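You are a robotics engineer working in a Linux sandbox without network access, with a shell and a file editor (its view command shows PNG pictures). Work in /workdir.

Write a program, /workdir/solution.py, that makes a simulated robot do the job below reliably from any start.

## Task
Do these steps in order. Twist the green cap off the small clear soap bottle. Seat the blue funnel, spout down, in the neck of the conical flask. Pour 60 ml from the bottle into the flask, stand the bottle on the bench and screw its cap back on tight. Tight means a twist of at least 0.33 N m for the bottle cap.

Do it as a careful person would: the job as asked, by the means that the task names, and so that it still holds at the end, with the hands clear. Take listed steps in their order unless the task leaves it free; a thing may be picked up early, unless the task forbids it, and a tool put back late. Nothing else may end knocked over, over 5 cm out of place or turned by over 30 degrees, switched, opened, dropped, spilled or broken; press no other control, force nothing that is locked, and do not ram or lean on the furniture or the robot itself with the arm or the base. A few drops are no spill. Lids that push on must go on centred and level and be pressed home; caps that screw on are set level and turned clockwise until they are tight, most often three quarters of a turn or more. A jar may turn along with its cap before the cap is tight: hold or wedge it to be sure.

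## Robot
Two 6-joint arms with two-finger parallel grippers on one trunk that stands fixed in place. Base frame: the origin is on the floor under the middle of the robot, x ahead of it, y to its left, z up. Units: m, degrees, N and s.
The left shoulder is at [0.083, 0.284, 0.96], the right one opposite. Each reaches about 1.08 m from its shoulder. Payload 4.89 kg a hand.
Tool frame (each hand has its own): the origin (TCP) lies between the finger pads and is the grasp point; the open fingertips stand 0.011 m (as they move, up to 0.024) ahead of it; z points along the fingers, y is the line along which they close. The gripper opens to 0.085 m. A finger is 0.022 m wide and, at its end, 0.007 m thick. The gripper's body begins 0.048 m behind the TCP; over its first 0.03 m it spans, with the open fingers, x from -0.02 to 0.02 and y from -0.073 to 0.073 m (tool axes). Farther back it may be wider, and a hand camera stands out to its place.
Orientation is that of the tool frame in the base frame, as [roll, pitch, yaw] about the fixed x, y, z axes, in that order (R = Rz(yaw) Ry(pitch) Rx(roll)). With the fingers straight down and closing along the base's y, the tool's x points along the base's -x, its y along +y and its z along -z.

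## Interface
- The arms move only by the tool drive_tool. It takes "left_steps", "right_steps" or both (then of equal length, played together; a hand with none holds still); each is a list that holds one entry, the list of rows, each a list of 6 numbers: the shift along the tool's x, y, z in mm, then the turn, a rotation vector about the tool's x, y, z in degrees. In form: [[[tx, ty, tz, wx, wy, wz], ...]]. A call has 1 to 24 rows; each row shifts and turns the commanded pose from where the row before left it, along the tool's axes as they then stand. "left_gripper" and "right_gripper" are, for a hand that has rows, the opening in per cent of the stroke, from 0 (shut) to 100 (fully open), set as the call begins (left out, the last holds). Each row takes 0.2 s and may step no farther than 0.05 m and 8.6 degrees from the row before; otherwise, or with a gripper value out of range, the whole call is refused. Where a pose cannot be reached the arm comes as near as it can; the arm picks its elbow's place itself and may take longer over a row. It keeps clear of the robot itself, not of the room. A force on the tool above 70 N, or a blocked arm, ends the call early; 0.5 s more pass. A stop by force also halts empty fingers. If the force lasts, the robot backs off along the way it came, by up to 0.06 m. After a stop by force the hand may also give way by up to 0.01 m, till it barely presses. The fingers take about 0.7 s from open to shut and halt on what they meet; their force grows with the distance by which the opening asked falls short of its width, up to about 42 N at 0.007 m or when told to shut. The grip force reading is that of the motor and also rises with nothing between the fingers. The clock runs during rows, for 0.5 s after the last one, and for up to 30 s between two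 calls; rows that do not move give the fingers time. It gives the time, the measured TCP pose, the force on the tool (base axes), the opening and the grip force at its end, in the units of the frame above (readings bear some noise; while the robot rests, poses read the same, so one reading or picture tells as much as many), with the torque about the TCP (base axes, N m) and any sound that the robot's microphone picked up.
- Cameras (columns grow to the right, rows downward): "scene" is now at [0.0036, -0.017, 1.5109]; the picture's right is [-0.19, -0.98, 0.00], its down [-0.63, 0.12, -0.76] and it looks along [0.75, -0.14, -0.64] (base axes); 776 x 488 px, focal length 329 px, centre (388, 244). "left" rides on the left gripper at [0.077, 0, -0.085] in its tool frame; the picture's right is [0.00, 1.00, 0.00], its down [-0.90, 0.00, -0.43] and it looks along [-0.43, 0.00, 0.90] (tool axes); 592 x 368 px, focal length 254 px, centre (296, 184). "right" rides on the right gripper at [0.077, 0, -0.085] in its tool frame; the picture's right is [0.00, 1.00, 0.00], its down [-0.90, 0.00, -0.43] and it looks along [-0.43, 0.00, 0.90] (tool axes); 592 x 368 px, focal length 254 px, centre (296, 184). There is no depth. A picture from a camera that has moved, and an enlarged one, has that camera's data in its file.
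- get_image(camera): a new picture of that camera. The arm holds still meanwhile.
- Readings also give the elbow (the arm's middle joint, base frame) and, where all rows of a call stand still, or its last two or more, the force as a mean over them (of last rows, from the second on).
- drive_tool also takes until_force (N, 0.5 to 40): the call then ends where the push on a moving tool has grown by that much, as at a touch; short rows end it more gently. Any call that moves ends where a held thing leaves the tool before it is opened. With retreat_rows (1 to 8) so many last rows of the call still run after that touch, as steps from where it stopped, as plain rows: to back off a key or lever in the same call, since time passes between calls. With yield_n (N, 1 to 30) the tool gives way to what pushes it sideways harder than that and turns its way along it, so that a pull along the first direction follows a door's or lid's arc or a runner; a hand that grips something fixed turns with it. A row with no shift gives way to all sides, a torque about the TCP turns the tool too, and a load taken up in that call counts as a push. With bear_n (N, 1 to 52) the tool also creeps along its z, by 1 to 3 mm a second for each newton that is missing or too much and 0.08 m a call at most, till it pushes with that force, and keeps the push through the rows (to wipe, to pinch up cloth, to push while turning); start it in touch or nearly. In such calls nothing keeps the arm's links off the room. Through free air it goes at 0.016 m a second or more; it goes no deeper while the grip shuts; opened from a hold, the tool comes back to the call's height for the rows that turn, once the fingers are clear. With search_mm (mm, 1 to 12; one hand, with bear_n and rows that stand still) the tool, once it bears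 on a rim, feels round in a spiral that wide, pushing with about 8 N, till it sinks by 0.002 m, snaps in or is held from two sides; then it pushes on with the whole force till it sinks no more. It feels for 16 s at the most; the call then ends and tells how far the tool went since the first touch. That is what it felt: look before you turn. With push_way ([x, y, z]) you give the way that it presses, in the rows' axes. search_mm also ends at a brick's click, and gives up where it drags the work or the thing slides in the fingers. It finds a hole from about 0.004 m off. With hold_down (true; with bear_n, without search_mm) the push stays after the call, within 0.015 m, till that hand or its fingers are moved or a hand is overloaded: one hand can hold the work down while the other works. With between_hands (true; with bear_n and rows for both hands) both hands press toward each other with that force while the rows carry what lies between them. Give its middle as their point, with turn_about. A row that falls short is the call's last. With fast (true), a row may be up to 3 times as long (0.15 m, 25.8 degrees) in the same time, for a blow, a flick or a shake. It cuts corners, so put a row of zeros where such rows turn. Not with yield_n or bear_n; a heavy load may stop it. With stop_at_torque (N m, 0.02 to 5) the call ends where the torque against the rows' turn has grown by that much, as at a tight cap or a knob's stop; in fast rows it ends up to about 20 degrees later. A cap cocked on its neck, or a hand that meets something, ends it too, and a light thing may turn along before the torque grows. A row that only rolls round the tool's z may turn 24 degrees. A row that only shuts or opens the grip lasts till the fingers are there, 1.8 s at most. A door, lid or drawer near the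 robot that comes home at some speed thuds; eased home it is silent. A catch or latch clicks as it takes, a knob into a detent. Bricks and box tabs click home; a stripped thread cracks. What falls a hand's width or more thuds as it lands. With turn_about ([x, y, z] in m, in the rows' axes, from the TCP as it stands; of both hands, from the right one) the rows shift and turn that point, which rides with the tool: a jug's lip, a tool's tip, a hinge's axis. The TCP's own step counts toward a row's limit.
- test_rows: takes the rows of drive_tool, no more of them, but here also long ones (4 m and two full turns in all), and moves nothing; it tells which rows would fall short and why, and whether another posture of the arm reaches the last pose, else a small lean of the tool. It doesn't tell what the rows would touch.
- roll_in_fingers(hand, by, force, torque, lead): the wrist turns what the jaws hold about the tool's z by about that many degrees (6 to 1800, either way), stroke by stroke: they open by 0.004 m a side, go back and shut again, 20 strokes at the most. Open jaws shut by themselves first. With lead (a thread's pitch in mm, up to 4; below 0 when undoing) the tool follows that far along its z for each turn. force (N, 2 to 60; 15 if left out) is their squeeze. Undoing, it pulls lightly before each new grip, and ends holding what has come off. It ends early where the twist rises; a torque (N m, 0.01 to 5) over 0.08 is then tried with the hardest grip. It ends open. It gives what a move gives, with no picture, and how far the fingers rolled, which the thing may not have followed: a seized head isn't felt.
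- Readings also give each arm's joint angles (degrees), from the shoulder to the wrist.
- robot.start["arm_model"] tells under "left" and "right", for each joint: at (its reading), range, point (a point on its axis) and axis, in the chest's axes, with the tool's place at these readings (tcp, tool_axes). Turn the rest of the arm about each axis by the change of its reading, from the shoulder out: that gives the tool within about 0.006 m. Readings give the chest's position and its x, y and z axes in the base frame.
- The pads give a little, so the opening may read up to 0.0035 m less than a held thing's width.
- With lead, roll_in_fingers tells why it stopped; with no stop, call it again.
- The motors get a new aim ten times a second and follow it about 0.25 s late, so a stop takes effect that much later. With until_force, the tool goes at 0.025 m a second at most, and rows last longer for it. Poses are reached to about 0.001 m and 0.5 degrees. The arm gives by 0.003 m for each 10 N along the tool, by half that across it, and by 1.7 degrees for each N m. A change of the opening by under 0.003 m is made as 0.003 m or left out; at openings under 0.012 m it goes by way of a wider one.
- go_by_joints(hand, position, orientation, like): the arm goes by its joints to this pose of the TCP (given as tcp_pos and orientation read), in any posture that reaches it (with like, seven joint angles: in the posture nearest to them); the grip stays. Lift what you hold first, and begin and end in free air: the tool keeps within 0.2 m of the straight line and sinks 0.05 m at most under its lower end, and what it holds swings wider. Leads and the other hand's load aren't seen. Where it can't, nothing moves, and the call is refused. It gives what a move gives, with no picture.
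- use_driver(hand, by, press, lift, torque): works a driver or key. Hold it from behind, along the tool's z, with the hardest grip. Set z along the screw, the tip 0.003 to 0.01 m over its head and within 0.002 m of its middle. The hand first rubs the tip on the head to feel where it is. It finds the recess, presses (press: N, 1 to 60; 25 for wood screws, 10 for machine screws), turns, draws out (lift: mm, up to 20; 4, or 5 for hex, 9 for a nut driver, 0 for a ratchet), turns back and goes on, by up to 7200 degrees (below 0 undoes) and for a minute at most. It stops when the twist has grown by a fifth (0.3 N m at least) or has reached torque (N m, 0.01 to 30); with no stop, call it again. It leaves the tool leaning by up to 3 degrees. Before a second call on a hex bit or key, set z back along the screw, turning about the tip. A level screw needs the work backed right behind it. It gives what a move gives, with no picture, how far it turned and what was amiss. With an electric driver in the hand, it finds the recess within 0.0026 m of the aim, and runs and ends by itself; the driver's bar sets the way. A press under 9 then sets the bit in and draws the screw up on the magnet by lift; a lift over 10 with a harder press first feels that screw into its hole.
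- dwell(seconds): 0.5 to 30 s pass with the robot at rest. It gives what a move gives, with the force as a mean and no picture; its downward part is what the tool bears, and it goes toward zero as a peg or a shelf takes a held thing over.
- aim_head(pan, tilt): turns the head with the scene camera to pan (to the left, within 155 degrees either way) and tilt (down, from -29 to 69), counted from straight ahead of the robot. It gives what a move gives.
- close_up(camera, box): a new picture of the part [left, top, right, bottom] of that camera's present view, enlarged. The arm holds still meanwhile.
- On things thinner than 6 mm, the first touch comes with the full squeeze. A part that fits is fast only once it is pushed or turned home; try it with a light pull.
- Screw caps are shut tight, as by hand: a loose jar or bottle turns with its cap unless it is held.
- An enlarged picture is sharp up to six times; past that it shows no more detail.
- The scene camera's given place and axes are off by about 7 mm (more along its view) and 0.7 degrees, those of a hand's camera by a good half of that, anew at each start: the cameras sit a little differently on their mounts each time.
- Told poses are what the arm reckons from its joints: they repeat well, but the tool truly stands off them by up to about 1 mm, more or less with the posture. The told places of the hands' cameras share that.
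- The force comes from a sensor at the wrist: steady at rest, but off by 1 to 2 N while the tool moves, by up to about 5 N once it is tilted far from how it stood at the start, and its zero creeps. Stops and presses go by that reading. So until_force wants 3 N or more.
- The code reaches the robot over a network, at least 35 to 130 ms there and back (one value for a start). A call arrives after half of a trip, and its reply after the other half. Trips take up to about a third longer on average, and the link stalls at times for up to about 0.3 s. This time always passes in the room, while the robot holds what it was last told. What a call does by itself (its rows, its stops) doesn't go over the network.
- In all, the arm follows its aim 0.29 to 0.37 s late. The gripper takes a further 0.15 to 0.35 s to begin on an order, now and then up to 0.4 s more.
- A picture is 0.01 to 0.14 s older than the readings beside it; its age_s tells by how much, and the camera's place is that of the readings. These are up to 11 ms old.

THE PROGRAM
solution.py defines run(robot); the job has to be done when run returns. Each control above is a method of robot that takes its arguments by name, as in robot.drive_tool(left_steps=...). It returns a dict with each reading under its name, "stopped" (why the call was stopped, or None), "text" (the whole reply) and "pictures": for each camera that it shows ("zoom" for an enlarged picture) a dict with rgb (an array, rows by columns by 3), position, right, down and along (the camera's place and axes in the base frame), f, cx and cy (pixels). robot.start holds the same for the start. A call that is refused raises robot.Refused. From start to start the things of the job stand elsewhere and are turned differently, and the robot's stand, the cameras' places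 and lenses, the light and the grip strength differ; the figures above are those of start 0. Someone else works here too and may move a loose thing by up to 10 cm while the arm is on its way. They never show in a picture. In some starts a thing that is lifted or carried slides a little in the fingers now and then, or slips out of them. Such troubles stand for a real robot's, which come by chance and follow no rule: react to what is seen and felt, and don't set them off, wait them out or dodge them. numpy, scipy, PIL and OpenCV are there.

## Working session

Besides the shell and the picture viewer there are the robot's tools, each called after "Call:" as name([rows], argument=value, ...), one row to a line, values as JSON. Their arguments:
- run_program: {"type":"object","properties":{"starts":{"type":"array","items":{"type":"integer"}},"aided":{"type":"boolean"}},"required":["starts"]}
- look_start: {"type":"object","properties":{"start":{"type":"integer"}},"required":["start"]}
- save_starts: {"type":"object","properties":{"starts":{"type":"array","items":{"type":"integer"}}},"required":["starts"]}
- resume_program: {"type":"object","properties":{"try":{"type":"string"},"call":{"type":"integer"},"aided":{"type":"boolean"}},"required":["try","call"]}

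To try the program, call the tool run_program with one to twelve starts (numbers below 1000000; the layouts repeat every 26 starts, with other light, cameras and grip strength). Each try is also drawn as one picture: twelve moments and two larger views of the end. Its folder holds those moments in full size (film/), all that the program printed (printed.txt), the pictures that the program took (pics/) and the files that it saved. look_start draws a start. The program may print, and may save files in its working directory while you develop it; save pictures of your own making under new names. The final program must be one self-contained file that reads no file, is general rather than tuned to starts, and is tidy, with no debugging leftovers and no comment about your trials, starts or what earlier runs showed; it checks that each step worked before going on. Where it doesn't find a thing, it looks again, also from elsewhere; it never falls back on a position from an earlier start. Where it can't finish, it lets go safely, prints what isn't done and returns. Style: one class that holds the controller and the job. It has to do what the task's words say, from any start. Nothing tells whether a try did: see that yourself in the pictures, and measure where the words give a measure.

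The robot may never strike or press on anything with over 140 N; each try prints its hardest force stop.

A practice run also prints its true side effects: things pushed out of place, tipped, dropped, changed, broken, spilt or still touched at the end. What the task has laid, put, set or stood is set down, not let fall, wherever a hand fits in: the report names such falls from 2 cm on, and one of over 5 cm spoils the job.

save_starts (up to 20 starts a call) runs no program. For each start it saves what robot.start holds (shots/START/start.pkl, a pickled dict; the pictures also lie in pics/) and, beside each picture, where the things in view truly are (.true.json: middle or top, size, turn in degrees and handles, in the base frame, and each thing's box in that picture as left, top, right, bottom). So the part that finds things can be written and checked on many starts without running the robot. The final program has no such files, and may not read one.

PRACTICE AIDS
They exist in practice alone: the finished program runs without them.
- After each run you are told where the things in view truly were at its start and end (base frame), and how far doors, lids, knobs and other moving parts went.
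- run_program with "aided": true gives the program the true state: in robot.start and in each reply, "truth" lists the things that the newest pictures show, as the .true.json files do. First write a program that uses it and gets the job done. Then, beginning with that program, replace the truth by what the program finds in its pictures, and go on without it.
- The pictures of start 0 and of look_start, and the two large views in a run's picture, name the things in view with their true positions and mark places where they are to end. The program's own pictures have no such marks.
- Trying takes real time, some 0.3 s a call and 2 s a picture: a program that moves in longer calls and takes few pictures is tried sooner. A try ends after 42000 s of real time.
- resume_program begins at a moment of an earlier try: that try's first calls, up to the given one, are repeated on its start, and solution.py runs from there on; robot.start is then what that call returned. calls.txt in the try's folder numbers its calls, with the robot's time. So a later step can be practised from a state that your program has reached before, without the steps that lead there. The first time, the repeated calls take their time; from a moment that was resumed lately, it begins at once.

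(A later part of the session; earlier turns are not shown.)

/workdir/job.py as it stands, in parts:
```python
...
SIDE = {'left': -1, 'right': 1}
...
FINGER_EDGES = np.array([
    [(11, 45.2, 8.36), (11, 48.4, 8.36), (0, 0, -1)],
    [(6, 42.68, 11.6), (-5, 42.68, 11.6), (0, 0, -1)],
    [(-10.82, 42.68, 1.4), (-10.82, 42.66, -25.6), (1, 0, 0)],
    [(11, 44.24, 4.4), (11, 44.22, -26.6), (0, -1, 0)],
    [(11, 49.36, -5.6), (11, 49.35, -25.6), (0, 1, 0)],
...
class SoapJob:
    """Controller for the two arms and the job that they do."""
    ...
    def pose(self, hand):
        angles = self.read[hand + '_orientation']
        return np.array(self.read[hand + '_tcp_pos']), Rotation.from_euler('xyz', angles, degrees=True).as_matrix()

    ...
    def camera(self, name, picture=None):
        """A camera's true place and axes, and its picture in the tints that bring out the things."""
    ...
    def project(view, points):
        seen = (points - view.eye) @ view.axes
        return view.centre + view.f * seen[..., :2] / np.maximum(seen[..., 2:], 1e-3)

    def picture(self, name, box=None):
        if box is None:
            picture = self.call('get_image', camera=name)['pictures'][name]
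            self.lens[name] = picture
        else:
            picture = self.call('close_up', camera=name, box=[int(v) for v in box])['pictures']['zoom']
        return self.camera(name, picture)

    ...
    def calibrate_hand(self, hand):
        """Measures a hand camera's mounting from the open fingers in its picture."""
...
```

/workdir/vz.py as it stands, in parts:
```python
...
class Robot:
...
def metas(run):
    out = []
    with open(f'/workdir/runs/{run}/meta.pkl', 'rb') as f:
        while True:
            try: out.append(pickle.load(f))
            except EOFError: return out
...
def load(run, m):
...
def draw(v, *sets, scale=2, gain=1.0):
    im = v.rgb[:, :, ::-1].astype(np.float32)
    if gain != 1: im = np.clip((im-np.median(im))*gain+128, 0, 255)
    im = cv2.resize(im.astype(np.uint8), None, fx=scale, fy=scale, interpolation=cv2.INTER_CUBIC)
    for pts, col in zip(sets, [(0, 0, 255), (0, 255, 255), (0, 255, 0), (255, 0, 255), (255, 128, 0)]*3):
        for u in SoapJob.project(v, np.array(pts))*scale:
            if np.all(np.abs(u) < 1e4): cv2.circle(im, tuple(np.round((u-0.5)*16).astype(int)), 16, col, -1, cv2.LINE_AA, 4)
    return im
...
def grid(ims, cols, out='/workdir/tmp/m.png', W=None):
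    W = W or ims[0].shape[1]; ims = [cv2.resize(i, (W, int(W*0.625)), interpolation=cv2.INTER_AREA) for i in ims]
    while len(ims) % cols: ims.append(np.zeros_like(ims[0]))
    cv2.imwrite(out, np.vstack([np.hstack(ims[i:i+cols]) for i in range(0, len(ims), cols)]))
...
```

```bash
cd /workdir; sed -n 1300,1770p job.py
```

```text
    def funnel_hands(self):
        """Which hand picks the funnel up, and which takes it over and seats it."""
        flask, funnel = self.where('flask')[0], self.where('funnel')[0]
        far = {hand: max(norm((funnel - self.base(hand))[:2]), norm((flask - self.base(OTHER[hand]))[:2]) - 0.05) for hand in SIDE}
        picker = 'right' if far['right'] < max(far['left'], 1.03) else 'left'
        return picker, OTHER[picker]

    def pinch(self, hand, around):
        """Poses that lead the fingers along the funnel's wall onto its rim, `around` degrees from its nearest side."""
        origin, axis = self.where('funnel')
        outward = self.turn(axis, around) @ self.frame(axis, -AHEAD if self.holder_of('funnel') else UP)[:, 0]
        R = self.frame(np.cos(np.radians(PINCH)) * axis - np.sin(np.radians(PINCH)) * outward,
                       np.cross(axis, outward) * -SIDE[hand])
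        return self.run_in(origin + 0.0555 * outward + 0.005 * R[:, 2], R, 0.075)

    def rim_grasp(self, hand, tab):
        """The best pinch on the funnel's rim that keeps away from its tab, as (merit, poses)."""
        origin, axis = self.where('funnel')
        options = [(0.0002 * abs(around), self.pinch(hand, around)) for around in range(-60, 61, 10)]
        options = [(cost, poses) for cost, poses in options
                   if tab is None or self.angle(self.frame(axis, poses[-1][0] - origin)[:, 0], tab) > 35]
        return self.choose(hand, 1, options, ('funnel',), 0.04)

    def find_tab(self, view):
        """The way from the funnel's axis to the tab on its rim, or None if it does not show."""
        origin, axis = self.where('funnel')
        best, most = None, 0.5
        for around in range(0, 360, 4):
            outward = self.turn(axis, around) @ self.frame(axis, -AHEAD)[:, 0]
            along = np.cross(axis, outward)
            spots = [origin + r * outward + t * along for r in (0.063, 0.068, 0.073) for t in (-0.004, 0.004, -0.018, 0.018)]
            pixels = self.project(view, np.array(spots))
            blue = map_coordinates(view.tints[BLUE], pixels.T[::-1] - 0.5, order=1, cval=np.nan).reshape(3, 2, 2)
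            contrast = np.min(blue[:, 0].min(1) - blue[:, 1].max(1))
            if contrast > most:
                best, most = outward, contrast
        self.note('tab', best, most)
        return best

    def hand_over(self, picker, seater):
        """Turns the funnel's mouth to the other hand, which pinches its rim."""
        axis = -SIDE[picker] * LEFT
        self.travel(picker, *self.holding(picker, np.array([max(0.74, self.edge + 0.12), 0, BENCH + 0.28]), axis, self.aim(0, 30)[:, 2]))
        self.examine(picker)
        p, R = self.pinch(seater, 0)[0]
        self.travel(seater, p - 0.05 * R[:, 2], R, 100)
        if not self.examine(picker):
            raise RuntimeError('the funnel was not made out in the hand')
        axis = self.where('funnel')[1]
        poses = self.rim_grasp(seater, self.find_tab(self.picture(seater)))[1]
        if poses is None:
            raise RuntimeError('no room to take the funnel over')
        self.go(seater, *poses[0], opening=40)
        self.creep(seater, *poses[-1], force=4)
        self.take(seater, 'funnel', 0, 0.012)
        self.let_go(picker, 60)
        p, R = self.pose(picker)
        self.go(picker, p + 0.04 * axis - 0.05 * R[:, 2])

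    def seat_pose(self, hand, azimuth, lift=0.0, lean=0):
        """The tool pose that has the funnel `lift` short of its seat, its axis leaning through the flask's mouth."""
        axis = self.turn(self.level(azimuth - 90), lean * min(lift / 0.08, 1)) @ -UP
        mouth = self.where('flask')[0] + 0.135 * UP
        return self.holding(hand, mouth - (FUNNEL_SEAT - 0.135 + lift) * axis, axis, self.level(azimuth))

    def seat_way(self, hand):
        """The best way to bring the funnel into the flask, as (merit, azimuth, lean)."""
        bearing = self.bearing(hand, self.where('flask')[0])
        best = (-1, None, None)
        for lean in (0, 14):
            for swing in sorted(range(-80, 81, 10), key=abs):
                poses = [self.seat_pose(hand, bearing + swing, lift, lean) for lift in (0.085, 0.04, 0)]
                poses.append(self.run_in(*poses[-1], 0.05)[0])
                merit = self.choose(hand, 1, [(0.0001 * abs(swing) + 0.0002 * lean, poses)], ('flask', 'arm'), 0.03)[0]
                if merit > best[0]:
                    best = (merit, bearing + swing, lean)
        return best

    def pick_up_funnel(self):
        """Gets the funnel pinched by its rim: straight from the bench if it lies that way, else by way of the other hand."""
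        for hand in SIDE:
            self.park(hand, 1)
        self.locate('flask')
        self.locate('funnel')
        picker, seater = self.funnel_hands()
        if 'funnel' in self.fallen:
            tab = self.find_tab(self.close_up('scene', self.middle('funnel'), 0.11))
            if self.rim_grasp(seater, tab)[0] > 0.01:
                self.reach_for(seater, 'funnel', 1, lambda at: self.rim_grasp(seater, tab), 40)
                return self.take(seater, 'funnel', 0, 0.012)
        if self.slanting_grasp(picker, 'funnel', self.where('funnel')[0])[1] is None:
            picker, seater = seater, picker
        self.reach_for(picker, 'funnel', 1, lambda at: self.slanting_grasp(picker, 'funnel', at), 70)
        self.take(picker, 'funnel', 0.008, 0.022)
        self.hand_over(picker, seater)

    def seat_funnel(self):
        if not self.seated:
            hand = self.holder_of('funnel')
            if hand is None:
                self.pick_up_funnel()
            elif self.held[hand].axis[2] < 0.5:
                self.hand_over(hand, OTHER[hand])
            self.lower_funnel(self.holder_of('funnel'))
        self.locate('flask')
        origin, axis = self.where('funnel')
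        found = self.perched('funnel', origin, axis, 0)
        self.note('seated', found and (found[0] - origin, self.angle(found[1], axis)))
        if found is None or abs(found[0][2] - origin[2]) > 0.01:
            self.things['funnel'] = (origin, axis)
            self.seated = False
            self.astray.add('funnel')
            raise RuntimeError('the funnel does not sit in the flask')
        self.tab = self.find_tab(self.close_up('scene', origin, 0.09))

    def lower_funnel(self, hand):
        """Lets the pinched funnel down into the flask's neck and leaves it there."""
        self.examine(hand)
        self.park(OTHER[hand])
        for _ in range(4):
            flask = self.locate('flask')
            _, azimuth, lean = self.seat_way(hand)
            if azimuth is None:
                self.move_flask()
                continue
            self.travel(hand, *self.seat_pose(hand, azimuth, 0.085, lean))
            if norm(self.locate('flask') - flask) < 0.012 and not self.review('flask', flask):
                break
        else:
            raise RuntimeError('the funnel did not get to the flask')
        self.examine(hand)
        self.go(hand, *self.seat_pose(hand, azimuth, 0.078, lean))
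        way = [self.seat_pose(hand, azimuth, lift, lean) for lift in np.linspace(0.074, 0.01, 17)]
        p, R = self.seat_pose(hand, azimuth)
        if self.follow(hand, way, until_force=3):
            raise RuntimeError('the spout met the flask')
        early = self.touch_down(hand, p, R, 0.012)
        self.note('seat early', early)
        self.let_go(hand, 30)
        self.seated = True
        self.go(hand, self.pose(hand)[0] - 0.05 * R[:, 2], step=0.005)
        self.park(hand)

    def move_flask(self):
        """Brings a flask that no hand can work at a little nearer."""
        near = self.where('flask')[0] - 0.04 * AHEAD
        self.fetch('flask', *self.free_spots('flask', {'bottle': 0.17, 'cap': 0.15, 'funnel': 0}, near)[:1])

    # ------------------------------------------------------------------ pouring

    def pour_pose(self, hand, azimuth, sense, tilt):
        """The tool pose that tips the bottle sideways by `tilt`. Its lip is then past the funnel's middle,
        so that what runs back along the neck still drips into the funnel."""
        way = self.level(azimuth + 90 * sense)
        tip = self.turn(np.cross(UP, way), tilt)
        steep = np.radians(np.clip(tilt, 45, 92))
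        lip = self.where('funnel')[0] + (0.027 * np.sin(steep) + 0.09 * np.cos(steep)) * UP - 0.01 * self.level(azimuth)
        lip = lip + np.interp(tilt, (0, 40, 82), (-0.13, -0.06, 0.003)) * way
        return self.holding(hand, lip - tip @ (0.138 * UP + 0.0145 * way), tip @ UP, self.level(azimuth))

    def pour_way(self, hand):
        """The best way to pour with this hand, as (merit, azimuth, sense)."""
        bearing = self.bearing(hand, self.where('funnel')[0])
        best = (-1, None, None)
        for swing in sorted(range(-60, 61, 10), key=abs):
            for sense in (SIDE[hand], -SIDE[hand]):
                poses = [self.pour_pose(hand, bearing + swing, sense, tilt) for tilt in (0, 20, 40, 55, 68, 80, 92, 104)]
                merit = self.choose(hand, -1, [(0.00005 * abs(swing), poses)], ('arm',), 0.06)[0]
                if merit > best[0]:
                    best = (merit, bearing + swing, sense)
        return best

    def gauge_pose(self, hand, busy):
        """A pose from which this hand's camera has a close, low view of the flask and is clear of the `busy` balls."""
        flask = self.where('flask')[0]
        options = []
        for distance, rise in ((0.26, 20), (0.34, 20), (0.45, 24), (0.6, 28)):
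            for swing in range(-70, 71, 10):
                azimuth = self.bearing(hand, flask) + swing
                R = self.aim(azimuth, rise + 25)
                p = flask + 0.01 * UP - distance * self.aim(azimuth, rise)[:, 2] - R @ EYE
                swept = self.swept_balls(hand, [(p, R)], 1)
                behind = flask + 0.11 * self.level(azimuth)
                sight = flask + np.linspace(-0.2, 0.1, 20)[:, None] * self.level(azimuth)
                if swept and self.apart(swept[0], busy) > 0.02 and self.gap('cap', sight).min() > 0.04 and (
                        self.machine is None or np.any(behind[:2] < self.machine - 0.02)):
                    options.append((0.00005 * abs(swing) + 0.04 * (distance - 0.26), [(p, R)]))
        poses = self.choose(hand, 1, options)[1]
        return poses[0] if poses else self.lookout(hand, 1)

    def gauge(self, camera):
        """How many ml the flask holds once the liquid has come to rest."""
        origin = self.where('flask')[0]
        readings = [np.nan]
        for _ in range(8):
            self.call('dwell', seconds=1.5)
            view = self.close_up(camera, origin + 0.015 * UP, 0.045)
            readings.append(self.read_level(view, origin) if view else np.nan)
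            if abs(readings[-1] - readings[-2]) < 0.8:
                return readings[-1]
        self.letdowns[OTHER[camera]] += 1
        raise RuntimeError('the level in the flask was not made out')

    def read_level(self, view, origin):
        """The ml in the flask, from the height of the liquid's far edge over the near edge of the floor."""
        near, across, _ = self.frame(UP, view.eye - origin).T
        radii, heights = np.array(FLASK_INSIDE[1:-1]).T
        wide = int(4 * norm(view.eye - origin) / view.f / 0.0001)

        def darkening(side, radius, height):
            """How much darker the picture is just below each arc than just above it."""
            around = np.radians(np.linspace(-45, 45, 31))[:, None]
            arcs = origin + radius[:, None, None] * (side * np.cos(around) * near + np.sin(around) * across)
            pixels = self.project(view, arcs + height[:, None, None] * UP) - 0.5
            dark = np.median(map_coordinates(view.tints[WATERY], pixels.T[::-1], order=1, mode='nearest'), axis=0)
            return np.convolve(np.pad(dark, wide, 'edge'), np.r_[[-1] * wide, 0, [1] * wide] / wide, 'valid')

        floors = np.arange(0, 0.006, 0.0001)
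        step = -darkening(1, np.full(len(floors), radii[0]), floors)
        self.note('floor', floors[step.argmax()], step.max().round(2))
        if step.max() < 1:
            return np.nan
        origin = origin + (floors[step.argmax()] - heights[0]) * UP
        levels = np.arange(heights[0], 0.032, 0.0001)
        radius = np.interp(levels, heights, radii)
        step = darkening(-1, radius, levels)
        self.note('level', levels[step.argmax()], step.max().round(2))
        if step.max() < 1.1:
            return 0
        top = np.nonzero(step >= max(1.1, 0.6 * step.max()))[0][-1]
        first = max(top - 10, 0)
        level = levels[first + step[first:top + 1].argmax()] - MENISCUS
        return 1e6 * np.pi * 0.0001 * (radius[levels < level] ** 2).sum()

    @staticmethod
    def dose(top, rows):
        """The bottle's tilt, row by row, while it gives one dose."""
        return [*np.linspace(top - 15, top, 9)[1:], *[top] * rows, top - 5, top - 11, top - 17]

    def outflow(self, content, top, rows):
        """The ml that a dose gives. The lip is a weir: the flow grows with the square of the excess."""
        left = np.array(content, float)
        tilts = self.dose(top, rows)
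        for tilt in np.interp(np.arange(0, len(tilts) - 1, 0.25), np.arange(len(tilts)), tilts):
            left = left - 0.05 * 0.0103 * np.maximum(left - np.interp(tilt, *CAPACITY.T), 0) ** 2
        return content - left

    def pouring_merit(self, hand):
        axis = self.aim(0, 7, 180).T @ UP
        with self.supposing():
            self.held[hand] = SimpleNamespace(name='bottle', origin=0.006 * UP - POUR_GRIP * axis, axis=axis)
            return self.pour_way(hand)[0]

    def check_pour_grip(self, hand):
        if -self.held[hand].origin[0] > POUR_GRIP + 0.022:
            raise RuntimeError('the bottle has slid too far in the fingers')

    def get_ready_to_pour(self):
        """Brings the bottle upright beside the funnel and a camera to the flask. Gives the hand and its way to pour."""
        origin = self.locate('bottle')
        self.locate('flask')
        pourer = max(SIDE, key=lambda hand: 3 * self.pouring_merit(hand) - 0.15 * self.letdowns[hand]
                     + max(self.bottle_grasp(hand, origin, POUR_GRIP)[0], -0.02))
        watcher = OTHER[pourer]
        self.park(watcher, 1)
        self.hold_bottle(pourer, POUR_GRIP)
        self.lift(pourer)
        self.check_pour_grip(pourer)
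        for _ in range(4):
            flask = self.locate('flask')
            _, azimuth, sense = self.pour_way(pourer)
            if azimuth is None:
                self.letdowns[pourer] += 1
                raise RuntimeError('no room to pour')
            poses = [self.pour_pose(pourer, azimuth, sense, tilt) for tilt in (0, 25, 50, 75, 100)]
            self.travel(pourer, *poses[0])
            post = self.gauge_pose(watcher, self.swept_balls(pourer, poses, -1)[1])
            self.travel(watcher, *post)
            if norm(self.locate('flask') - flask) < 0.012:
                self.travel(watcher, *post)
                return pourer, azimuth, sense
            self.park(watcher)
        raise RuntimeError('the flask does not stay put')

    def take_stock(self, camera):
        """Reads the flask, and works out from the doses given how full the bottle is: at most, while no level shows."""
        now = self.gauge(camera)
        if self.doses:
            before = after = np.arange(30.0, 260)
            for dose in self.doses:
                after = after - self.outflow(after, *dose)
            self.content = np.interp(max(now - self.poured, 0.2) if now else PUDDLE, before - after, after)
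        if now:
            self.poured, self.doses = now, []
        elif self.poured:
            raise RuntimeError('the level in the flask was lost from sight')
        self.note('STOCK', round(now, 1), 'content', round(self.content, 1))

    def next_dose(self):
        """The tilt and the rows to stay at it for a dose that surely gives no more than is missing."""
        missing = WANTED - self.poured
        share = max(0.8 * missing, min(missing, 5)) - PUDDLE * bool(self.doses)
        rows = 8 if share > 12 else 3
        tops = np.arange(66, 104, 0.1)
        return next((top for top in tops if self.outflow(self.content, top, rows) >= share), tops[-1]), rows

    def pour(self):
        """Pours in doses; after each, the level in the flask tells what is missing and how full the bottle is."""
        if self.poured > WANTED - 1.5:
            return
        pourer, azimuth, sense = self.get_ready_to_pour()

        def tip(tilts):
            now = self.angle(self.where('bottle')[1], UP)
            lead = np.linspace(now, tilts[0], int(abs(tilts[0] - now) / 5.5) + 2)[1:-1]
            poses = [self.pour_pose(pourer, azimuth, sense, tilt) for tilt in (*lead, *tilts)]
            self.follow(pourer, self.line(pourer, self.pose(pourer), poses[0]) + poses[1:])

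        try:
            for _ in range(14):
                self.take_stock(OTHER[pourer])
                if self.poured > WANTED - 1.5:
                    break
                self.examine(pourer)
                self.check_pour_grip(pourer)
                top, rows = self.next_dose()
                self.note('DOSE', round(top, 1), rows)
                if self.room(pourer, [self.pour_pose(pourer, azimuth, sense, top - less) for less in (0, 17)]) < 0.003:
                    raise RuntimeError('the bottle would touch the funnel')
                tip([top - 15])
                self.doses.append((top, rows))
                tip(self.dose(top, rows))
            else:
                raise RuntimeError('the bottle gives too little')
        finally:
            if self.held[pourer]:
                tip([0])
        self.park(OTHER[pourer])

    # ------------------------------------------------------------------ closing the bottle

    def set_cap(self, capper):
        """Lets the held cap down over the neck and leaves it there, loose."""
        origin = self.where('bottle')[0]
        poses = self.cap_grasp(capper, origin + CAP_SEAT * UP)[1]
        if poses is None:
            raise RuntimeError('no room over the bottle')
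        facing = poses[-1][1][:, 0]
        self.travel(capper, *self.holding(capper, origin + 0.16 * UP, UP, facing))
        self.examine(capper)
        self.go(capper, *self.holding(capper, origin + 0.143 * UP, UP, facing), step=0.006, until_force=4)
        self.trim(capper, *self.holding(capper, origin + 0.143 * UP, UP, facing))
        p, R = self.holding(capper, origin + CAP_SEAT * UP, UP, facing)
        early = self.touch_down(capper, p, R)
        self.note('cap early', early)
        if early > 0.009:
            self.follow(capper, [self.pose(capper)] * 4, bear_n=8, search_mm=8)
            self.note('cap early', self.pose(capper)[0][2] - p[2])
        if self.pose(capper)[0][2] - p[2] > 0.009:
            raise RuntimeError('the cap did not go over the neck')
        self.let_go(capper, 60)
        self.capped = True

    def measure_cap(self):
        """The cap's middle as it sits on the bottle, how far above its tight seat it is, and its lean."""
        origin, axis = self.where('cap')
        found, lean, share = self.refine('cap', self.views_of('cap', SIDE, 0.008), origin + 0.0015 * UP, UP, 0.003, 3)
        if share < 0.4:
            raise RuntimeError('the cap was not made out on the bottle')
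        self.note('CAP', (found - origin).round(4), round(self.angle(lean, UP), 1))
        return found + 0.0085 * lean, found[2] - BENCH - CAP_SEAT, self.angle(lean, UP)

    def tighten(self, capper):
        p = self.measure_cap()[0] + (CAP_GRIP - 0.0085) * UP
        self.trim(capper, p, self.frame(-UP, self.pose(capper)[1][:, 0]))
        rolled = 0
        for _ in range(3):
            reply = self.call('roll_in_fingers', hand=capper, by=720, force=40, torque=TIGHT, lead=THREAD)
            rolled += reply['fingers rolled']
            if reply['stopped']:
                break
        self.fingers(capper, 70)
        self.go(capper, p + 0.05 * UP)
        if 'torque asked for' not in str(reply['stopped']):
            raise RuntimeError('the cap did not come tight')
        _, height, lean = self.measure_cap()
        if rolled < 150 or height > 0.005 or lean > 8:
            raise RuntimeError('the cap has jammed askew')
        self.tight = True

    def recap(self):
        if not self.tight:
            self.locate('cap')
            holder, capper = self.share_out()
            with self.supposing():
                self.pretend_to_steady(holder, self.work_spot(holder)[1])
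                spot = None if self.capped or self.cap_grasp(capper, self.where('cap')[0])[0] > 0.008 else self.cap_spot(capper)
            if spot is not None:
                self.fetch('cap', spot)
            self.steady_bottle(holder)
            if self.capped:
                self.unscrew(capper)
            else:
                self.reach_for(capper, 'cap', 1, lambda at: self.cap_grasp(capper, at), 70)
                self.take(capper, 'cap', 0.032, 0.04)
            self.set_cap(capper)
            self.tighten(capper)
            self.park(capper)
        self.stand_bottle()

    # ------------------------------------------------------------------ the job

    def recover(self):
        """Clears up after a mishap, so that the step can be begun anew."""
        self.call('dwell', seconds=1.5)
        if all(load and load.name == 'funnel' for load in self.held.values()):
            self.let_go(min(SIDE, key=lambda hand: self.held[hand].axis[2]), 60)
        for hand in SIDE:
            if not self.held[hand]:
                self.fingers(hand, 100)
                self.park(hand)
        if self.holder_of('cap'):
            self.leave_cap(self.holder_of('cap'))
        self.stand_bottle()
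        for name in sorted(self.astray):
            self.retrieve(name)
            self.astray.remove(name)
        if 'cap' in self.fallen:
            self.pick_up_cap()
            self.leave_cap(self.holder_of('cap'))

    def give_up(self):
        """Sets down whatever the hands hold and draws them back."""
        for hand, load in list(self.held.items()):
            try:
                if load and self.where(load.name)[0][2] > BENCH + 0.006:
                    # The funnel may have to be laid on its side, and then it rolls.
                    back = self.edge + (0.2 if load.name == 'funnel' else 0.08)
                    spots = self.free_spots(load.name, dict.fromkeys(SHAPES, 0.15), np.array([back, -0.3 * SIDE[hand], BENCH]))
                    self.stand(hand, spots[spots[:, 0] > back - 0.03][0], anyhow=True)
                if load:
                    self.release(hand)
                self.park(hand)
            except (RuntimeError, IndexError) as trouble:
                print(f'The {hand} hand stays where it is: {trouble}.')

    def run(self):
        steps = [('find the things', self.survey), ('twist the cap off', self.uncap), ('seat the funnel', self.seat_funnel),
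                 (f'pour {WANTED} ml', self.pour), ('stand the bottle', self.stand_bottle), ('screw the cap on', self.recap),
                 ('leave the funnel seated', self.seat_funnel)]
        for number, (what, step) in enumerate(steps):
            for attempt in range(7):
                try:
                    if attempt:
                        self.recover()
                    step()
                    break
                except RuntimeError as trouble:
                    print(f'Trying to {what}: {trouble}.')
            else:
                self.give_up()
                print('Not done: ' + '; '.join(what for what, _ in steps[number:]) + '.')
                return
        print(f'Done; the flask holds {self.poured:.0f} ml.')


def run(robot):
    SoapJob(robot).run()
```

```bash
cd /workdir; cat dev.py ed.py vz.py lg.py solution.py; ls runs | tail -40
```

```text
import sys, time, pickle, os, glob, traceback
sys.path.insert(0, '/workdir')
import numpy as np
np.set_printoptions(suppress=True, precision=4, linewidth=200)
import job
from job import *
class Dev(job.SoapJob):
    def __init__(s, robot, state=None):
        super().__init__(robot)
        s.n = 0; s.log = open('log.txt', 'w', buffering=1); s.truth = {}; s.meta = []
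        if state:
            d = pickle.load(open(state, 'rb')); s.__dict__.update(d)
    def note(s, *w):
        print(s.n, '   #', *w, file=s.log)
    def call(s, control, **a):
        r = super().call(control, **a); s.n += 1
        if control == 'roll_in_fingers': s.note('keys', {k: v for k, v in r.items() if not k.startswith(('left', 'right', 'text', 'chest', 'head'))}); r.setdefault('fingers rolled', 270)
        if r.get('truth'):
            for t in r['truth']: s.truth[t['name']] = t
        hs = [h for h in SIDE if h+'_steps' in a or a.get('hand') == h]
        o = {k: (len(v[0]) if k.endswith('steps') else v) for k, v in a.items() if k not in ('like', 'position', 'orientation')}
        line = f"{s.n} {control} {o}"
        for h in hs: line += f" t={r['clock']} p={r[h+'_tcp_pos']} F={r[h+'_force']} T={r[h+'_wrist_torque']} w={r[h+'_width']}/{r[h+'_finger_force']} q={r[h+'_joint angles'][3:]}"
        if 'pictures' in r and r['pictures']:
            fs = sorted(glob.glob('pics/*.png')); line += ' -> '+(os.path.basename(fs[-1]) if fs else '')
            if r.get('truth'): line += ' TRUTH '+'; '.join(f"{t['name'].split()[-1]} {t.get('centre')} y{t.get('yaw')} t{t.get('tilt')}" for t in r['truth'] if t['name'] in ('soap bottle', 'funnel', 'conical flask', 'bottle cap'))
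        else:
            ex = [l for l in r['text'].split('\n') if not l.startswith(('clock', 'left_', 'right_', 'chest', 'head pan', 'left joints', 'right joints'))]
            if ex: line += ' >> '+str(ex)
        print(line, file=s.log)
        return r
    def picture(s, name, box=None):
        v = super().picture(name, box)
        fs = sorted(glob.glob('pics/*.png'))
        m = dict(n=s.n, file=os.path.basename(fs[-1]) if fs else '', view={k: x for k, x in vars(v).items() if k not in ('rgb', 'tints', 'blurred')}, truth=dict(s.truth), state=s.state(), read={k: x for k, x in s.read.items() if k not in ('pictures', 'text', 'arm_model')}, caller=[f.name for f in traceback.extract_stack()[-5:-1]])
        with open('meta.pkl', 'ab') as f: pickle.dump(m, f)
        return v
    def state(s):
        return pickle.loads(pickle.dumps({k: v for k, v in vars(s).items() if k not in ('robot', 'read', 'log', 'meta', 'head', 'lens', 'model')}))
    def save(s, tag):
        d = s.state(); d['model'] = s.model
        if hasattr(s, 'lens'): d['lens'] = s.lens
        pickle.dump(d, open(f'state_{tag}.pkl', 'wb')); s.note('STATE', tag, 'at call', s.n)
    def true_xy(s, name):
        t = s.truth[{'cap': 'soap bottle' if s.capped else 'bottle cap', 'bottle': 'soap bottle', 'flask': 'conical flask', 'funnel': 'funnel'}[name]]
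        o = np.array(t['centre'][:2])
        if name == 'funnel': o -= 0.01*s.level(t['yaw'])[:2]
        return o
    def examine(s, hand, *a):
        r = super().examine(hand, *a); name = s.held[hand].name
        t = s.truth.get({'cap': 'bottle cap', 'bottle': 'soap bottle', 'funnel': 'funnel'}[name])
        if t: s.note('   err', ((s.middle(name)-t['centre'])*1000).round(1), 'tilt', round(s.angle(s.where(name)[1], UP), 1), 'true', t.get('tilt'))
        return r
def _wrap(name):
    def step(s, *a):
        depth = getattr(s, 'depth', 0); s.depth = depth+1
        try:
            r = getattr(job.SoapJob, name)(s, *a)
            if not depth: s.depth = 0; s.save(f'{name}_{s.n}')
            return r
        except Exception as e:
            if not depth:
                s.note('TROUBLE', name, repr(e), [f'{x.name}:{x.lineno}' for x in traceback.extract_tb(e.__traceback__)][1:]); s.depth = 0; s.save(f'fail_{s.n}')
            raise
        finally: s.depth = depth
    setattr(Dev, name, step)
for _n in 'survey uncap seat_funnel pour stand_bottle recap recover'.split(): _wrap(_n)
import re
class Ed:
    def __init__(s, f='/workdir/job.py'): s.f = f; s.s = open(f).read()
    def __enter__(s): return s
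    def __exit__(s, t, *a):
        if t is None: open(s.f, 'w').write(s.s)
    def rep(s, a, b, all=False):
        assert s.s.count(a) == 1 or (all and a in s.s), (s.s.count(a), a)
        s.s = s.s.replace(a, b)
    def span(s, name):
        m = re.search(r'(    @staticmethod\n)?    def '+name+r'\(.*?(?=\n    def |\n    @static|\n    # ---|\n\ndef run)', s.s, re.S)
        assert m, name
        return m.start(), m.end()
    def fn(s, name, new):
        a, b = s.span(name)
        s.s = s.s[:a]+new.strip('\n')+'\n'+s.s[b:] if new.strip() else s.s[:a]+s.s[b+1:]
    def after(s, name, new):
        a, b = s.span(name)
        s.s = s.s[:b]+'\n'+new.strip('\n')+'\n'+s.s[b:]
import sys, pickle, glob, os, warnings; warnings.simplefilter('ignore')
sys.path.insert(0, '/workdir')
from job import *
np.set_printoptions(suppress=True, precision=4, linewidth=200)
class Robot:
    class Refused(Exception): pass
    start = pickle.load(open('/workdir/shots/0/start.pkl', 'rb'))
def metas(run):
    out = []
    with open(f'/workdir/runs/{run}/meta.pkl', 'rb') as f:
        while True:
            try: out.append(pickle.load(f))
            except EOFError: return out
_pl = {}
def plain(run):
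    if run not in _pl:
        s = pickle.load(open(f"/workdir/shots/{run.split('start')[1]}/start.pkl", 'rb')); r = Robot(); r.start = s; j = SoapJob(r); _pl[run] = {}
        for c in j.mount:
            v = j.camera(c, s['pictures'][c]); u = j.project(v, j.grid(4, 8, 0)*0.025+[0.86, 0.05, BENCH]).astype(int); u = u[np.all((u >= 0) & (u < v.size), 1)]
            t = v.tints[:, u[:, 1], u[:, 0]]; _pl[run][c] = np.median(t[:, t[0] < np.median(t[0])+0.5], axis=1)
    return _pl[run]
def load(run, m):
    if not isinstance(m, dict): m = next(x for x in metas(run) if x['file'].startswith('%03d' % m))
    j = SoapJob(Robot()); j.__dict__.update({k: v for k, v in m['state'].items()}); j.read = m['read']
    rgb = cv2.imread(f"/workdir/runs/{run}/pics/{m['file']}")[:, :, ::-1].copy()
    v = SimpleNamespace(**m['view']); v.rgb = rgb
    pic = dict(right=[1,0,0], down=[0,1,0], along=[0,0,1], position=[0,0,0], f=1, cx=0, cy=0, rgb=rgb)
    j.plain = {'scene': plain(run)[v.name][WATERY]}
    v.tints = j.camera('scene', pic).tints; v.blurred = {1: v.tints}; v.blinds = np.vstack([j.standing_balls(h)[:6 if h == v.name else None] for h in SIDE])
    return j, v, m
def draw(v, *sets, scale=2, gain=1.0):
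    im = v.rgb[:, :, ::-1].astype(np.float32)
    if gain != 1: im = np.clip((im-np.median(im))*gain+128, 0, 255)
    im = cv2.resize(im.astype(np.uint8), None, fx=scale, fy=scale, interpolation=cv2.INTER_CUBIC)
    for pts, col in zip(sets, [(0, 0, 255), (0, 255, 255), (0, 255, 0), (255, 0, 255), (255, 128, 0)]*3):
        for u in SoapJob.project(v, np.array(pts))*scale:
            if np.all(np.abs(u) < 1e4): cv2.circle(im, tuple(np.round((u-0.5)*16).astype(int)), 16, col, -1, cv2.LINE_AA, 4)
    return im
def circle(j, o, a, h, r, n=48):
    x, y, z = j.frame(a, LEFT+0.3*AHEAD).T; t = np.linspace(0, 2*np.pi, n, endpoint=False)[:, None]
    return o+h*z+r*(np.cos(t)*x+np.sin(t)*y)
def grid(ims, cols, out='/workdir/tmp/m.png', W=None):
    W = W or ims[0].shape[1]; ims = [cv2.resize(i, (W, int(W*0.625)), interpolation=cv2.INTER_AREA) for i in ims]
    while len(ims) % cols: ims.append(np.zeros_like(ims[0]))
    cv2.imwrite(out, np.vstack([np.hstack(ims[i:i+cols]) for i in range(0, len(ims), cols)]))
def side(j,v,o,a,z0,z1,half,res,gain=3):
    x,y,z=j.frame(a,v.eye-o).T
    A=np.arange(-half,half,res); Z=np.arange(z1,z0,-res)
    P=o+A[None,:,None]*y+Z[:,None,None]*z
    uv=(j.project(v,P)-0.5).astype(np.float32)
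    im=cv2.remap(v.rgb[:,:,::-1].copy(),uv[...,0],uv[...,1],cv2.INTER_CUBIC).astype(np.float32)
    im=np.clip((im-np.median(im))*gain+128,0,255).astype(np.uint8)
    for k in range(int(-half*200),int(half*200)+1):
        c=int(round((k/200+half)/res)); cv2.line(im,(c,0),(c,8),(0,0,255)); cv2.putText(im,str(k*5),(c-8,20),0,0.35,(0,0,255))
    for k in range(0,30):
        r=int(round((z1-k/200)/res)); cv2.line(im,(0,r),(8,r),(0,0,255)); cv2.putText(im,str(k*5),(10,r+3),0,0.35,(0,0,255))
    return im
import sys,re
# usage: lg.py run first last
run=sys.argv[1]; a=int(sys.argv[2]) if len(sys.argv)>2 else 0; b=int(sys.argv[3]) if len(sys.argv)>3 else 9999
last=''
for l in open(f'/workdir/runs/{run}/log.txt'):
    m=re.match(r'(\d+) ',l)
    if m: n=int(m[1])
    if not a<=n<=b: continue
    l=l.rstrip()
    if ' TRUTH ' in l:
        l,t=l.split(' TRUTH ')
        parts=t.split('; '); new=[p for p in parts if p not in last]; last=last+t if len(last)<600 else t
        if new: l+=' T: '+'; '.join(new)
    l=l.replace("'",'').replace('drive_tool ','').replace('_steps','').replace('_gripper','_g').replace(', ',',').replace('close_up {camera: ','cu ').replace('until_force','uf').replace('_zoom.png','')
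    l=re.sub(r',box: \[.*?\]\}','',l)
    print(l[:330])
import sys; sys.path.insert(0, '/workdir')
from dev import *
def run(robot):
    Dev(robot).run()
009_start13
009_start20
009_start4
010_start13
011_start13
012_start13
013_start13
014_start13
015_start13
016_start13
017_start13
018_start20
019_start1
019_start15
019_start2
019_start3
020_start0
020_start11
020_start15
020_start17
020_start19
020_start24
020_start4
020_start5
020_start6
020_start7
020_start8
020_start9
024_start10
024_start11
024_start14
024_start16
024_start17
024_start18
024_start21
024_start22
024_start23
024_start24
024_start8
024_start9
```

```bash
cd /workdir; cat > t.py <<'E'
from vz import *
import glob
for s in [0,1,2,3,5,8,13,18,24,100,120]:
    st=pickle.load(open(f'shots/{s}/start.pkl','rb'))
    print(s, st['left_tcp_pos'], st['left_orientation'], st['left_width'], st['right_tcp_pos'], st['right_orientation'], st['right_width'])
ims=[]
for s in [18,24,3,120,5,13]:
    st=pickle.load(open(f'shots/{s}/start.pkl','rb'))
    for c in ('left','right'): ims.append(st['pictures'][c]['rgb'][:,:,::-1])
grid(ims,3)
E
python t.py
```

```text
0 [0.4389, 0.3478, 1.2754] [-179.7, 0.2, 179.9] 0.0853 [0.4701, -0.0613, 1.1845] [180.0, 0.0, 180.0] 0.0853
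1 [0.4515, 0.1451, 1.2304] [-180.0, 0.0, 180.0] 0.0853 [0.5114, -0.2304, 1.2043] [-179.8, 0.1, -180.0] 0.0853
2 [0.4884, 0.2755, 1.1918] [-180.0, 0.0, 180.0] 0.0851 [0.3771, -0.0925, 1.246] [180.0, 0.0, -180.0] 0.0851
3 [0.3693, 0.119, 1.2614] [-180.0, 0.0, 180.0] 0.0852 [0.5243, -0.1973, 1.1997] [180.0, 0.0, -179.9] 0.0852
5 [0.5121, 0.2276, 1.1846] [180.0, 0.0, 180.0] 0.0851 [0.3549, -0.157, 1.2726] [180.0, 0.0, 180.0] 0.0851
8 [0.4815, 0.2874, 1.1954] [-180.0, 0.0, -180.0] 0.0852 [0.4444, -0.1663, 1.2308] [-180.0, 0.1, 180.0] 0.0852
13 [0.5651, 0.2849, 1.1799] [180.0, 0.0, -180.0] 0.0851 [0.494, -0.2653, 1.1724] [180.0, 0.0, -180.0] 0.0851
18 [0.4801, 0.2901, 1.1917] [-179.9, 0.0, -179.9] 0.0853 [0.3614, -0.1414, 1.2716] [179.8, -0.1, -180.0] 0.0853
24 [0.5162, 0.3544, 1.1863] [179.9, 0.0, -179.9] 0.0853 [0.446, -0.1618, 1.2303] [-180.0, 0.1, 179.9] 0.0853
100 [0.4491, 0.3354, 1.2758] [180.0, 0.0, -180.0] 0.0852 [0.3758, -0.0962, 1.2488] [180.0, 0.0, 180.0] 0.0852
120 [0.432, 0.1947, 1.2576] [180.0, 0.2, 179.8] 0.0851 [0.454, -0.1372, 1.2358] [-180.0, 0.0, -180.0] 0.0851
```

View /workdir/tmp/m.png

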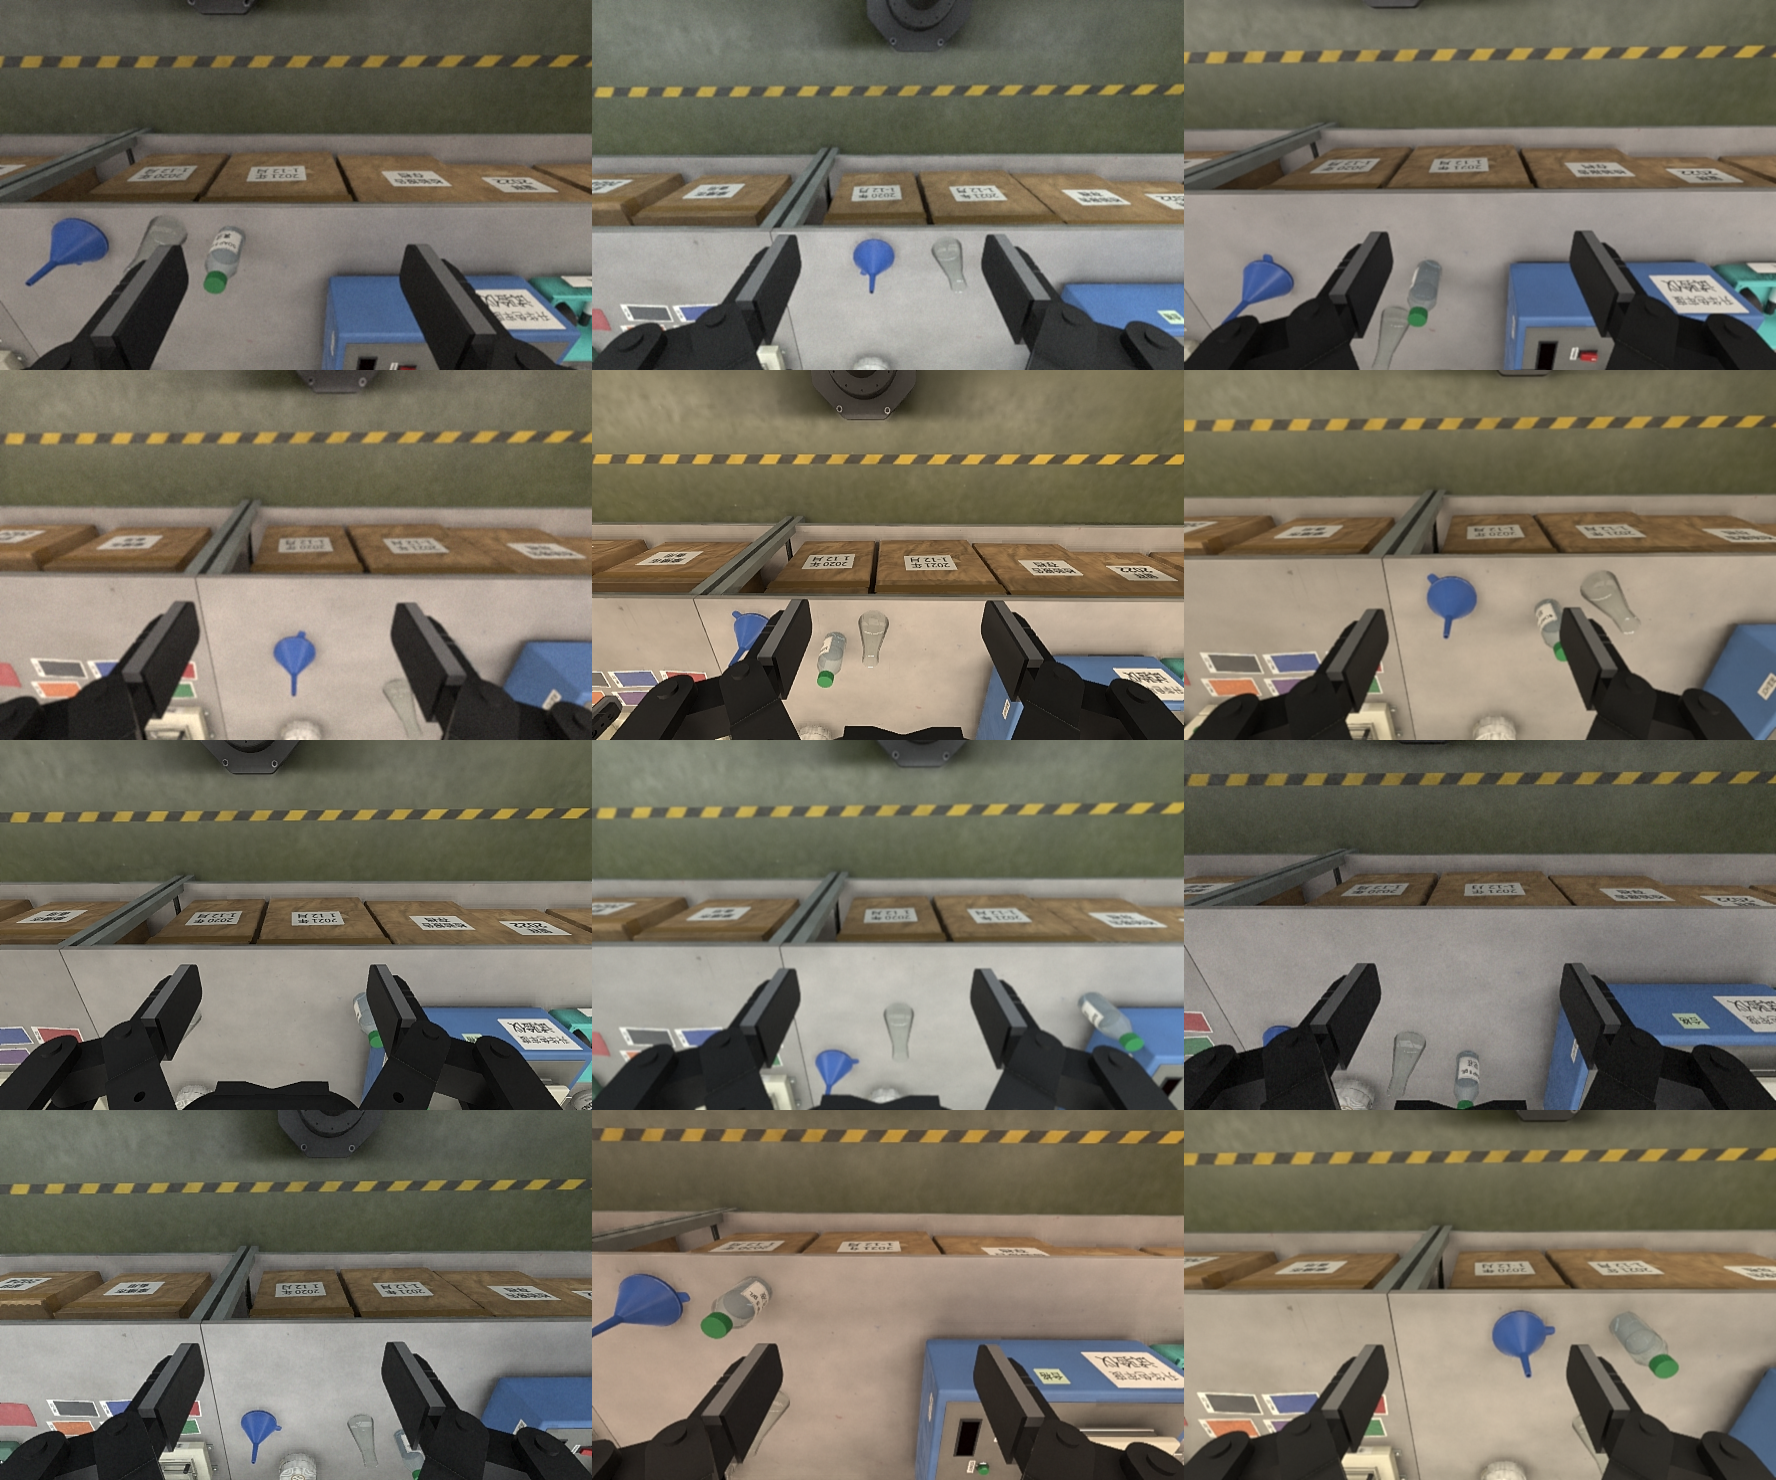

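```bash
cd /workdir; cat > t.py <<'E'
from vz import *
import glob
runs=sorted(os.path.basename(r) for r in glob.glob('runs/0[12]*') if os.path.exists(r+'/meta.pkl') and r[5:8] in('019','020','024'))
def cal(st,hand):
    r=Robot(); r.start=st; j=SoapJob(r)
    j.picture=lambda name,box=None: j.camera(name,st['pictures'][name])
    sh=[]
    al=j.align
    def align(*a,**k):
        o=al(*a,**k); sh.append(o[2][0]); return o
    j.align=align
    j.calibrate_hand(hand)
    return j.mount[hand],sh[-1]
for run in runs:
    s=run.split('start')[1]
    st=pickle.load(open(f'shots/{s}/start.pkl','rb'))
    ms=metas(run); m=ms[12]['state']['mount']
    out=run
    for h in SIDE:
        (a,b),share=cal(st,h)
        out+=f"  {h[0]} start {(a*1000).round(1)} {share:.2f} diff {((m[h][0]-a)*1000).round(1)} {np.degrees(Rotation.from_matrix(m[h][1].T@b).magnitude()):.2f}"
    print(out)
E
python t.py
```

```text
019_start1  l start [ 0.5 -5.7 -6.4] 0.67 diff [ 0.  -0.7  1.1] 0.11  r start [ 0.6  4.9 -7. ] 0.67 diff [-0.2 -0.6  1.1] 0.11
019_start15  l start [-2.3  0.7  3.6] 0.87 diff [ 0.  -0.1 -0.6] 0.07  r start [-3.6 -1.6  2.4] 0.92 diff [-0.1  0.8 -1.9] 0.30
019_start2  l start [-0.6 -0.2 -5. ] 0.98 diff [ 0.1  1.  -2.8] 0.06  r start [ 2.6 -2.8 -3. ] 0.96 diff [-0.   1.4 -3. ] 0.02
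019_start3  l start [-4.2 -1.2 -5. ] 0.91 diff [ 0.1  0.1 -0.1] 0.05  r start [ 2.4 -4.4 -4. ] 0.85 diff [-0.2 -0.2 -0.6] 0.10
020_start0  l start [-0.1 -1.9 -1.6] 0.98 diff [ 0.1  0.5 -1.5] 0.14  r start [ 1.2 -0.7 -3.1] 0.67 diff [-0.  -1.   1.5] 0.23
020_start11  l start [ 0.4  1.3 -7.1] 0.91 diff [ 0.  -0.  -0.1] 0.04  r start [ 1.7 -0.5  3.8] 0.69 diff [-0.2 -1.5  2.6] 0.13
020_start15  l start [-2.3  0.7  3.6] 0.87 diff [ 0.  -0.1 -0.6] 0.07  r start [-3.6 -1.6  2.4] 0.92 diff [-0.1  1.1 -2.6] 0.21
020_start17  l start [ 0.8  2.6 -2.7] 0.67 diff [-0.1 -0.9  1.7] 0.06  r start [-4.4 -0.4  3.7] 0.68 diff [-0.2 -1.4  2.7] 0.14
020_start19  l start [ 0.8 -0.7  0.3] 0.96 diff [ 0.1  1.1 -3. ] 0.06  r start [-6.4 -0.1 -3.6] 0.96 diff [-0.  -0.2  0.2] 0.05
020_start24  l start [-0.6  0.8 -2.2] 0.67 diff [ 0.1 -1.5  2.7] 0.13  r start [0.5 0.7 9.7] 0.95 diff [ 0.3 -0.2 -0.1] 0.12
020_start4  l start [0.5 0.4 4.7] 0.69 diff [ 0.1 -1.3  2.8] 0.09  r start [ 1.2 -2.2 -3. ] 0.95 diff [ 0.2  0.8 -2.5] 0.44
020_start5  l start [4.8 3.1 2.1] 0.96 diff [-0.4 -0.3 -0.2] 0.04  r start [ 0.5 -1.1 -2.5] 0.78 diff [0.6 0.2 2.3] 0.19
020_start6  l start [ 0.7  1.8 -0.9] 0.70 diff [ 0.1 -1.3  2.8] 0.13  r start [-2.2 -3.7 -3. ] 0.90 diff [-0.4 -0.  -0.4] 0.13
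020_start7  l start [-0.3 -0.7  1.8] 0.70 diff [-0.6 -1.3  2.7] 0.15  r start [ 1.6  0.2 -3.5] 0.93 diff [-0.1  0.5 -1.1] 0.21
020_start8  l start [-5.  -0.  -3.9] 0.94 diff [ 0.2  0.1 -0.6] 0.14  r start [ 0.3 -3.6  2.8] 0.97 diff [ 0.   0.8 -1.5] 0.12
020_start9  l start [ 4.4  0.5 -4.3] 0.67 diff [ 0.1 -1.   1.5] 0.15  r start [-0.7 -3.4 -1. ] 0.88 diff [-0.1  1.2 -3.4] 0.09
024_start10  l start [0.1 0.3 7.4] 0.91 diff [-0.1 -0.  -0.3] 0.09  r start [-2.6  0.6 -7.9] 0.96 diff [ 0.1 -0.1 -0. ] 0.06
024_start11  l start [ 0.4  1.3 -7.1] 0.91 diff [ 0.2  0.2 -0.4] 0.17  r start [ 1.7 -0.5  3.8] 0.69 diff [-0.1 -1.5  2.6] 0.12
024_start14  l start [-0.7  0.9 -2.8] 0.67 diff [ 0.2 -0.6  0.9] 0.13  r start [3.9 0.8 0.9] 0.75 diff [-0.  -1.3  2.8] 0.16
024_start16  l start [-0.1  0.8  0. ] 0.91 diff [-0.2  0.1 -0.3] 0.05  r start [-2.   1.1  5.7] 0.77 diff [ 0.  -0.   0.2] 0.13
024_start17  l start [ 0.8  2.6 -2.7] 0.67 diff [-0.1 -0.9  1.7] 0.05  r start [-4.4 -0.4  3.7] 0.68 diff [-0.  -1.1  1.8] 0.05
024_start18  l start [ 1.3 -1.3 16.5] 0.89 diff [-0.8  4.3 -7.1] 0.28  r start [-1.6 -0.4  0.3] 0.67 diff [-0.1 -0.4  0.5] 0.06
024_start21  l start [ 1.   5.6 -3.2] 0.67 diff [-0. -0.  0.] 0.05  r start [ 1.4  1.1 -4.5] 0.96 diff [-0.4  0.4 -1.6] 0.36
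024_start22  l start [ 0.3  3.5 -7.2] 0.92 diff [-0.3  1.  -2.3] 0.12  r start [ 3.1 -0.5 11.7] 0.82 diff [-0.   0.6 -1.8] 0.03
024_start23  l start [-1.1 -1.2  2. ] 0.91 diff [ 0.1  0.3 -0.3] 0.12  r start [-1.5 -0.7 -2.4] 0.68 diff [ 0.3 -0.1  0.4] 0.53
024_start24  l start [-0.6  0.8 -2.2] 0.67 diff [ 0.1 -1.4  2.7] 0.14  r start [0.5 0.7 9.7] 0.95 diff [ 0.3 -0.2 -0.2] 0.14
024_start8  l start [-5.  -0.  -3.9] 0.94 diff [ 0.   0.8 -2.2] 0.08  r start [ 0.3 -3.6  2.8] 0.97 diff [-0.1  0.7 -1.3] 0.07
024_start9  l start [ 4.4  0.5 -4.3] 0.67 diff [ 0.  -0.8  1.2] 0.29  r start [-0.7 -3.4 -1. ] 0.88 diff [ 0.1 -0.2 -0.6] 0.11
```

```bash
cd /workdir; cat > t.py <<'E'
from vz import *
def marks(j,view,hand):
    p, R = j.pose(hand)
    lines = np.vstack([FINGER_EDGES, FINGER_EDGES * [1, -1, 1]]) @ R.T
    first, last, darker = (np.repeat(lines[:, i], 8, axis=0) for i in range(3))
    return p + first + np.tile(np.linspace(0, 1, 8), len(lines))[:, None] * (last - first)
ims=[]
for s,hand in [(24,'left'),(24,'right'),(4,'left'),(19,'left')]:
    st=pickle.load(open(f'shots/{s}/start.pkl','rb'))
    r=Robot(); r.start=st; j=SoapJob(r)
    j.picture=lambda name,box=None: j.camera(name,st['pictures'][name])
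    j.calibrate_hand(hand)
    v=j.picture(hand); pts=marks(j,v,hand)
    v.rgb=(255*(v.rgb/255.)**0.5).astype(np.uint8)
    im=draw(v,pts,scale=6)
    u=j.project(v,pts[:48]).mean(0)*6
    x,y=u.astype(int); ims.append(im[y-380:y+420,x-400:x+400])
cv2.imwrite('tmp/m.png',np.vstack([np.hstack(ims[:2]),np.hstack(ims[2:])]))
E
python t.py
```

```text
(no output)
```

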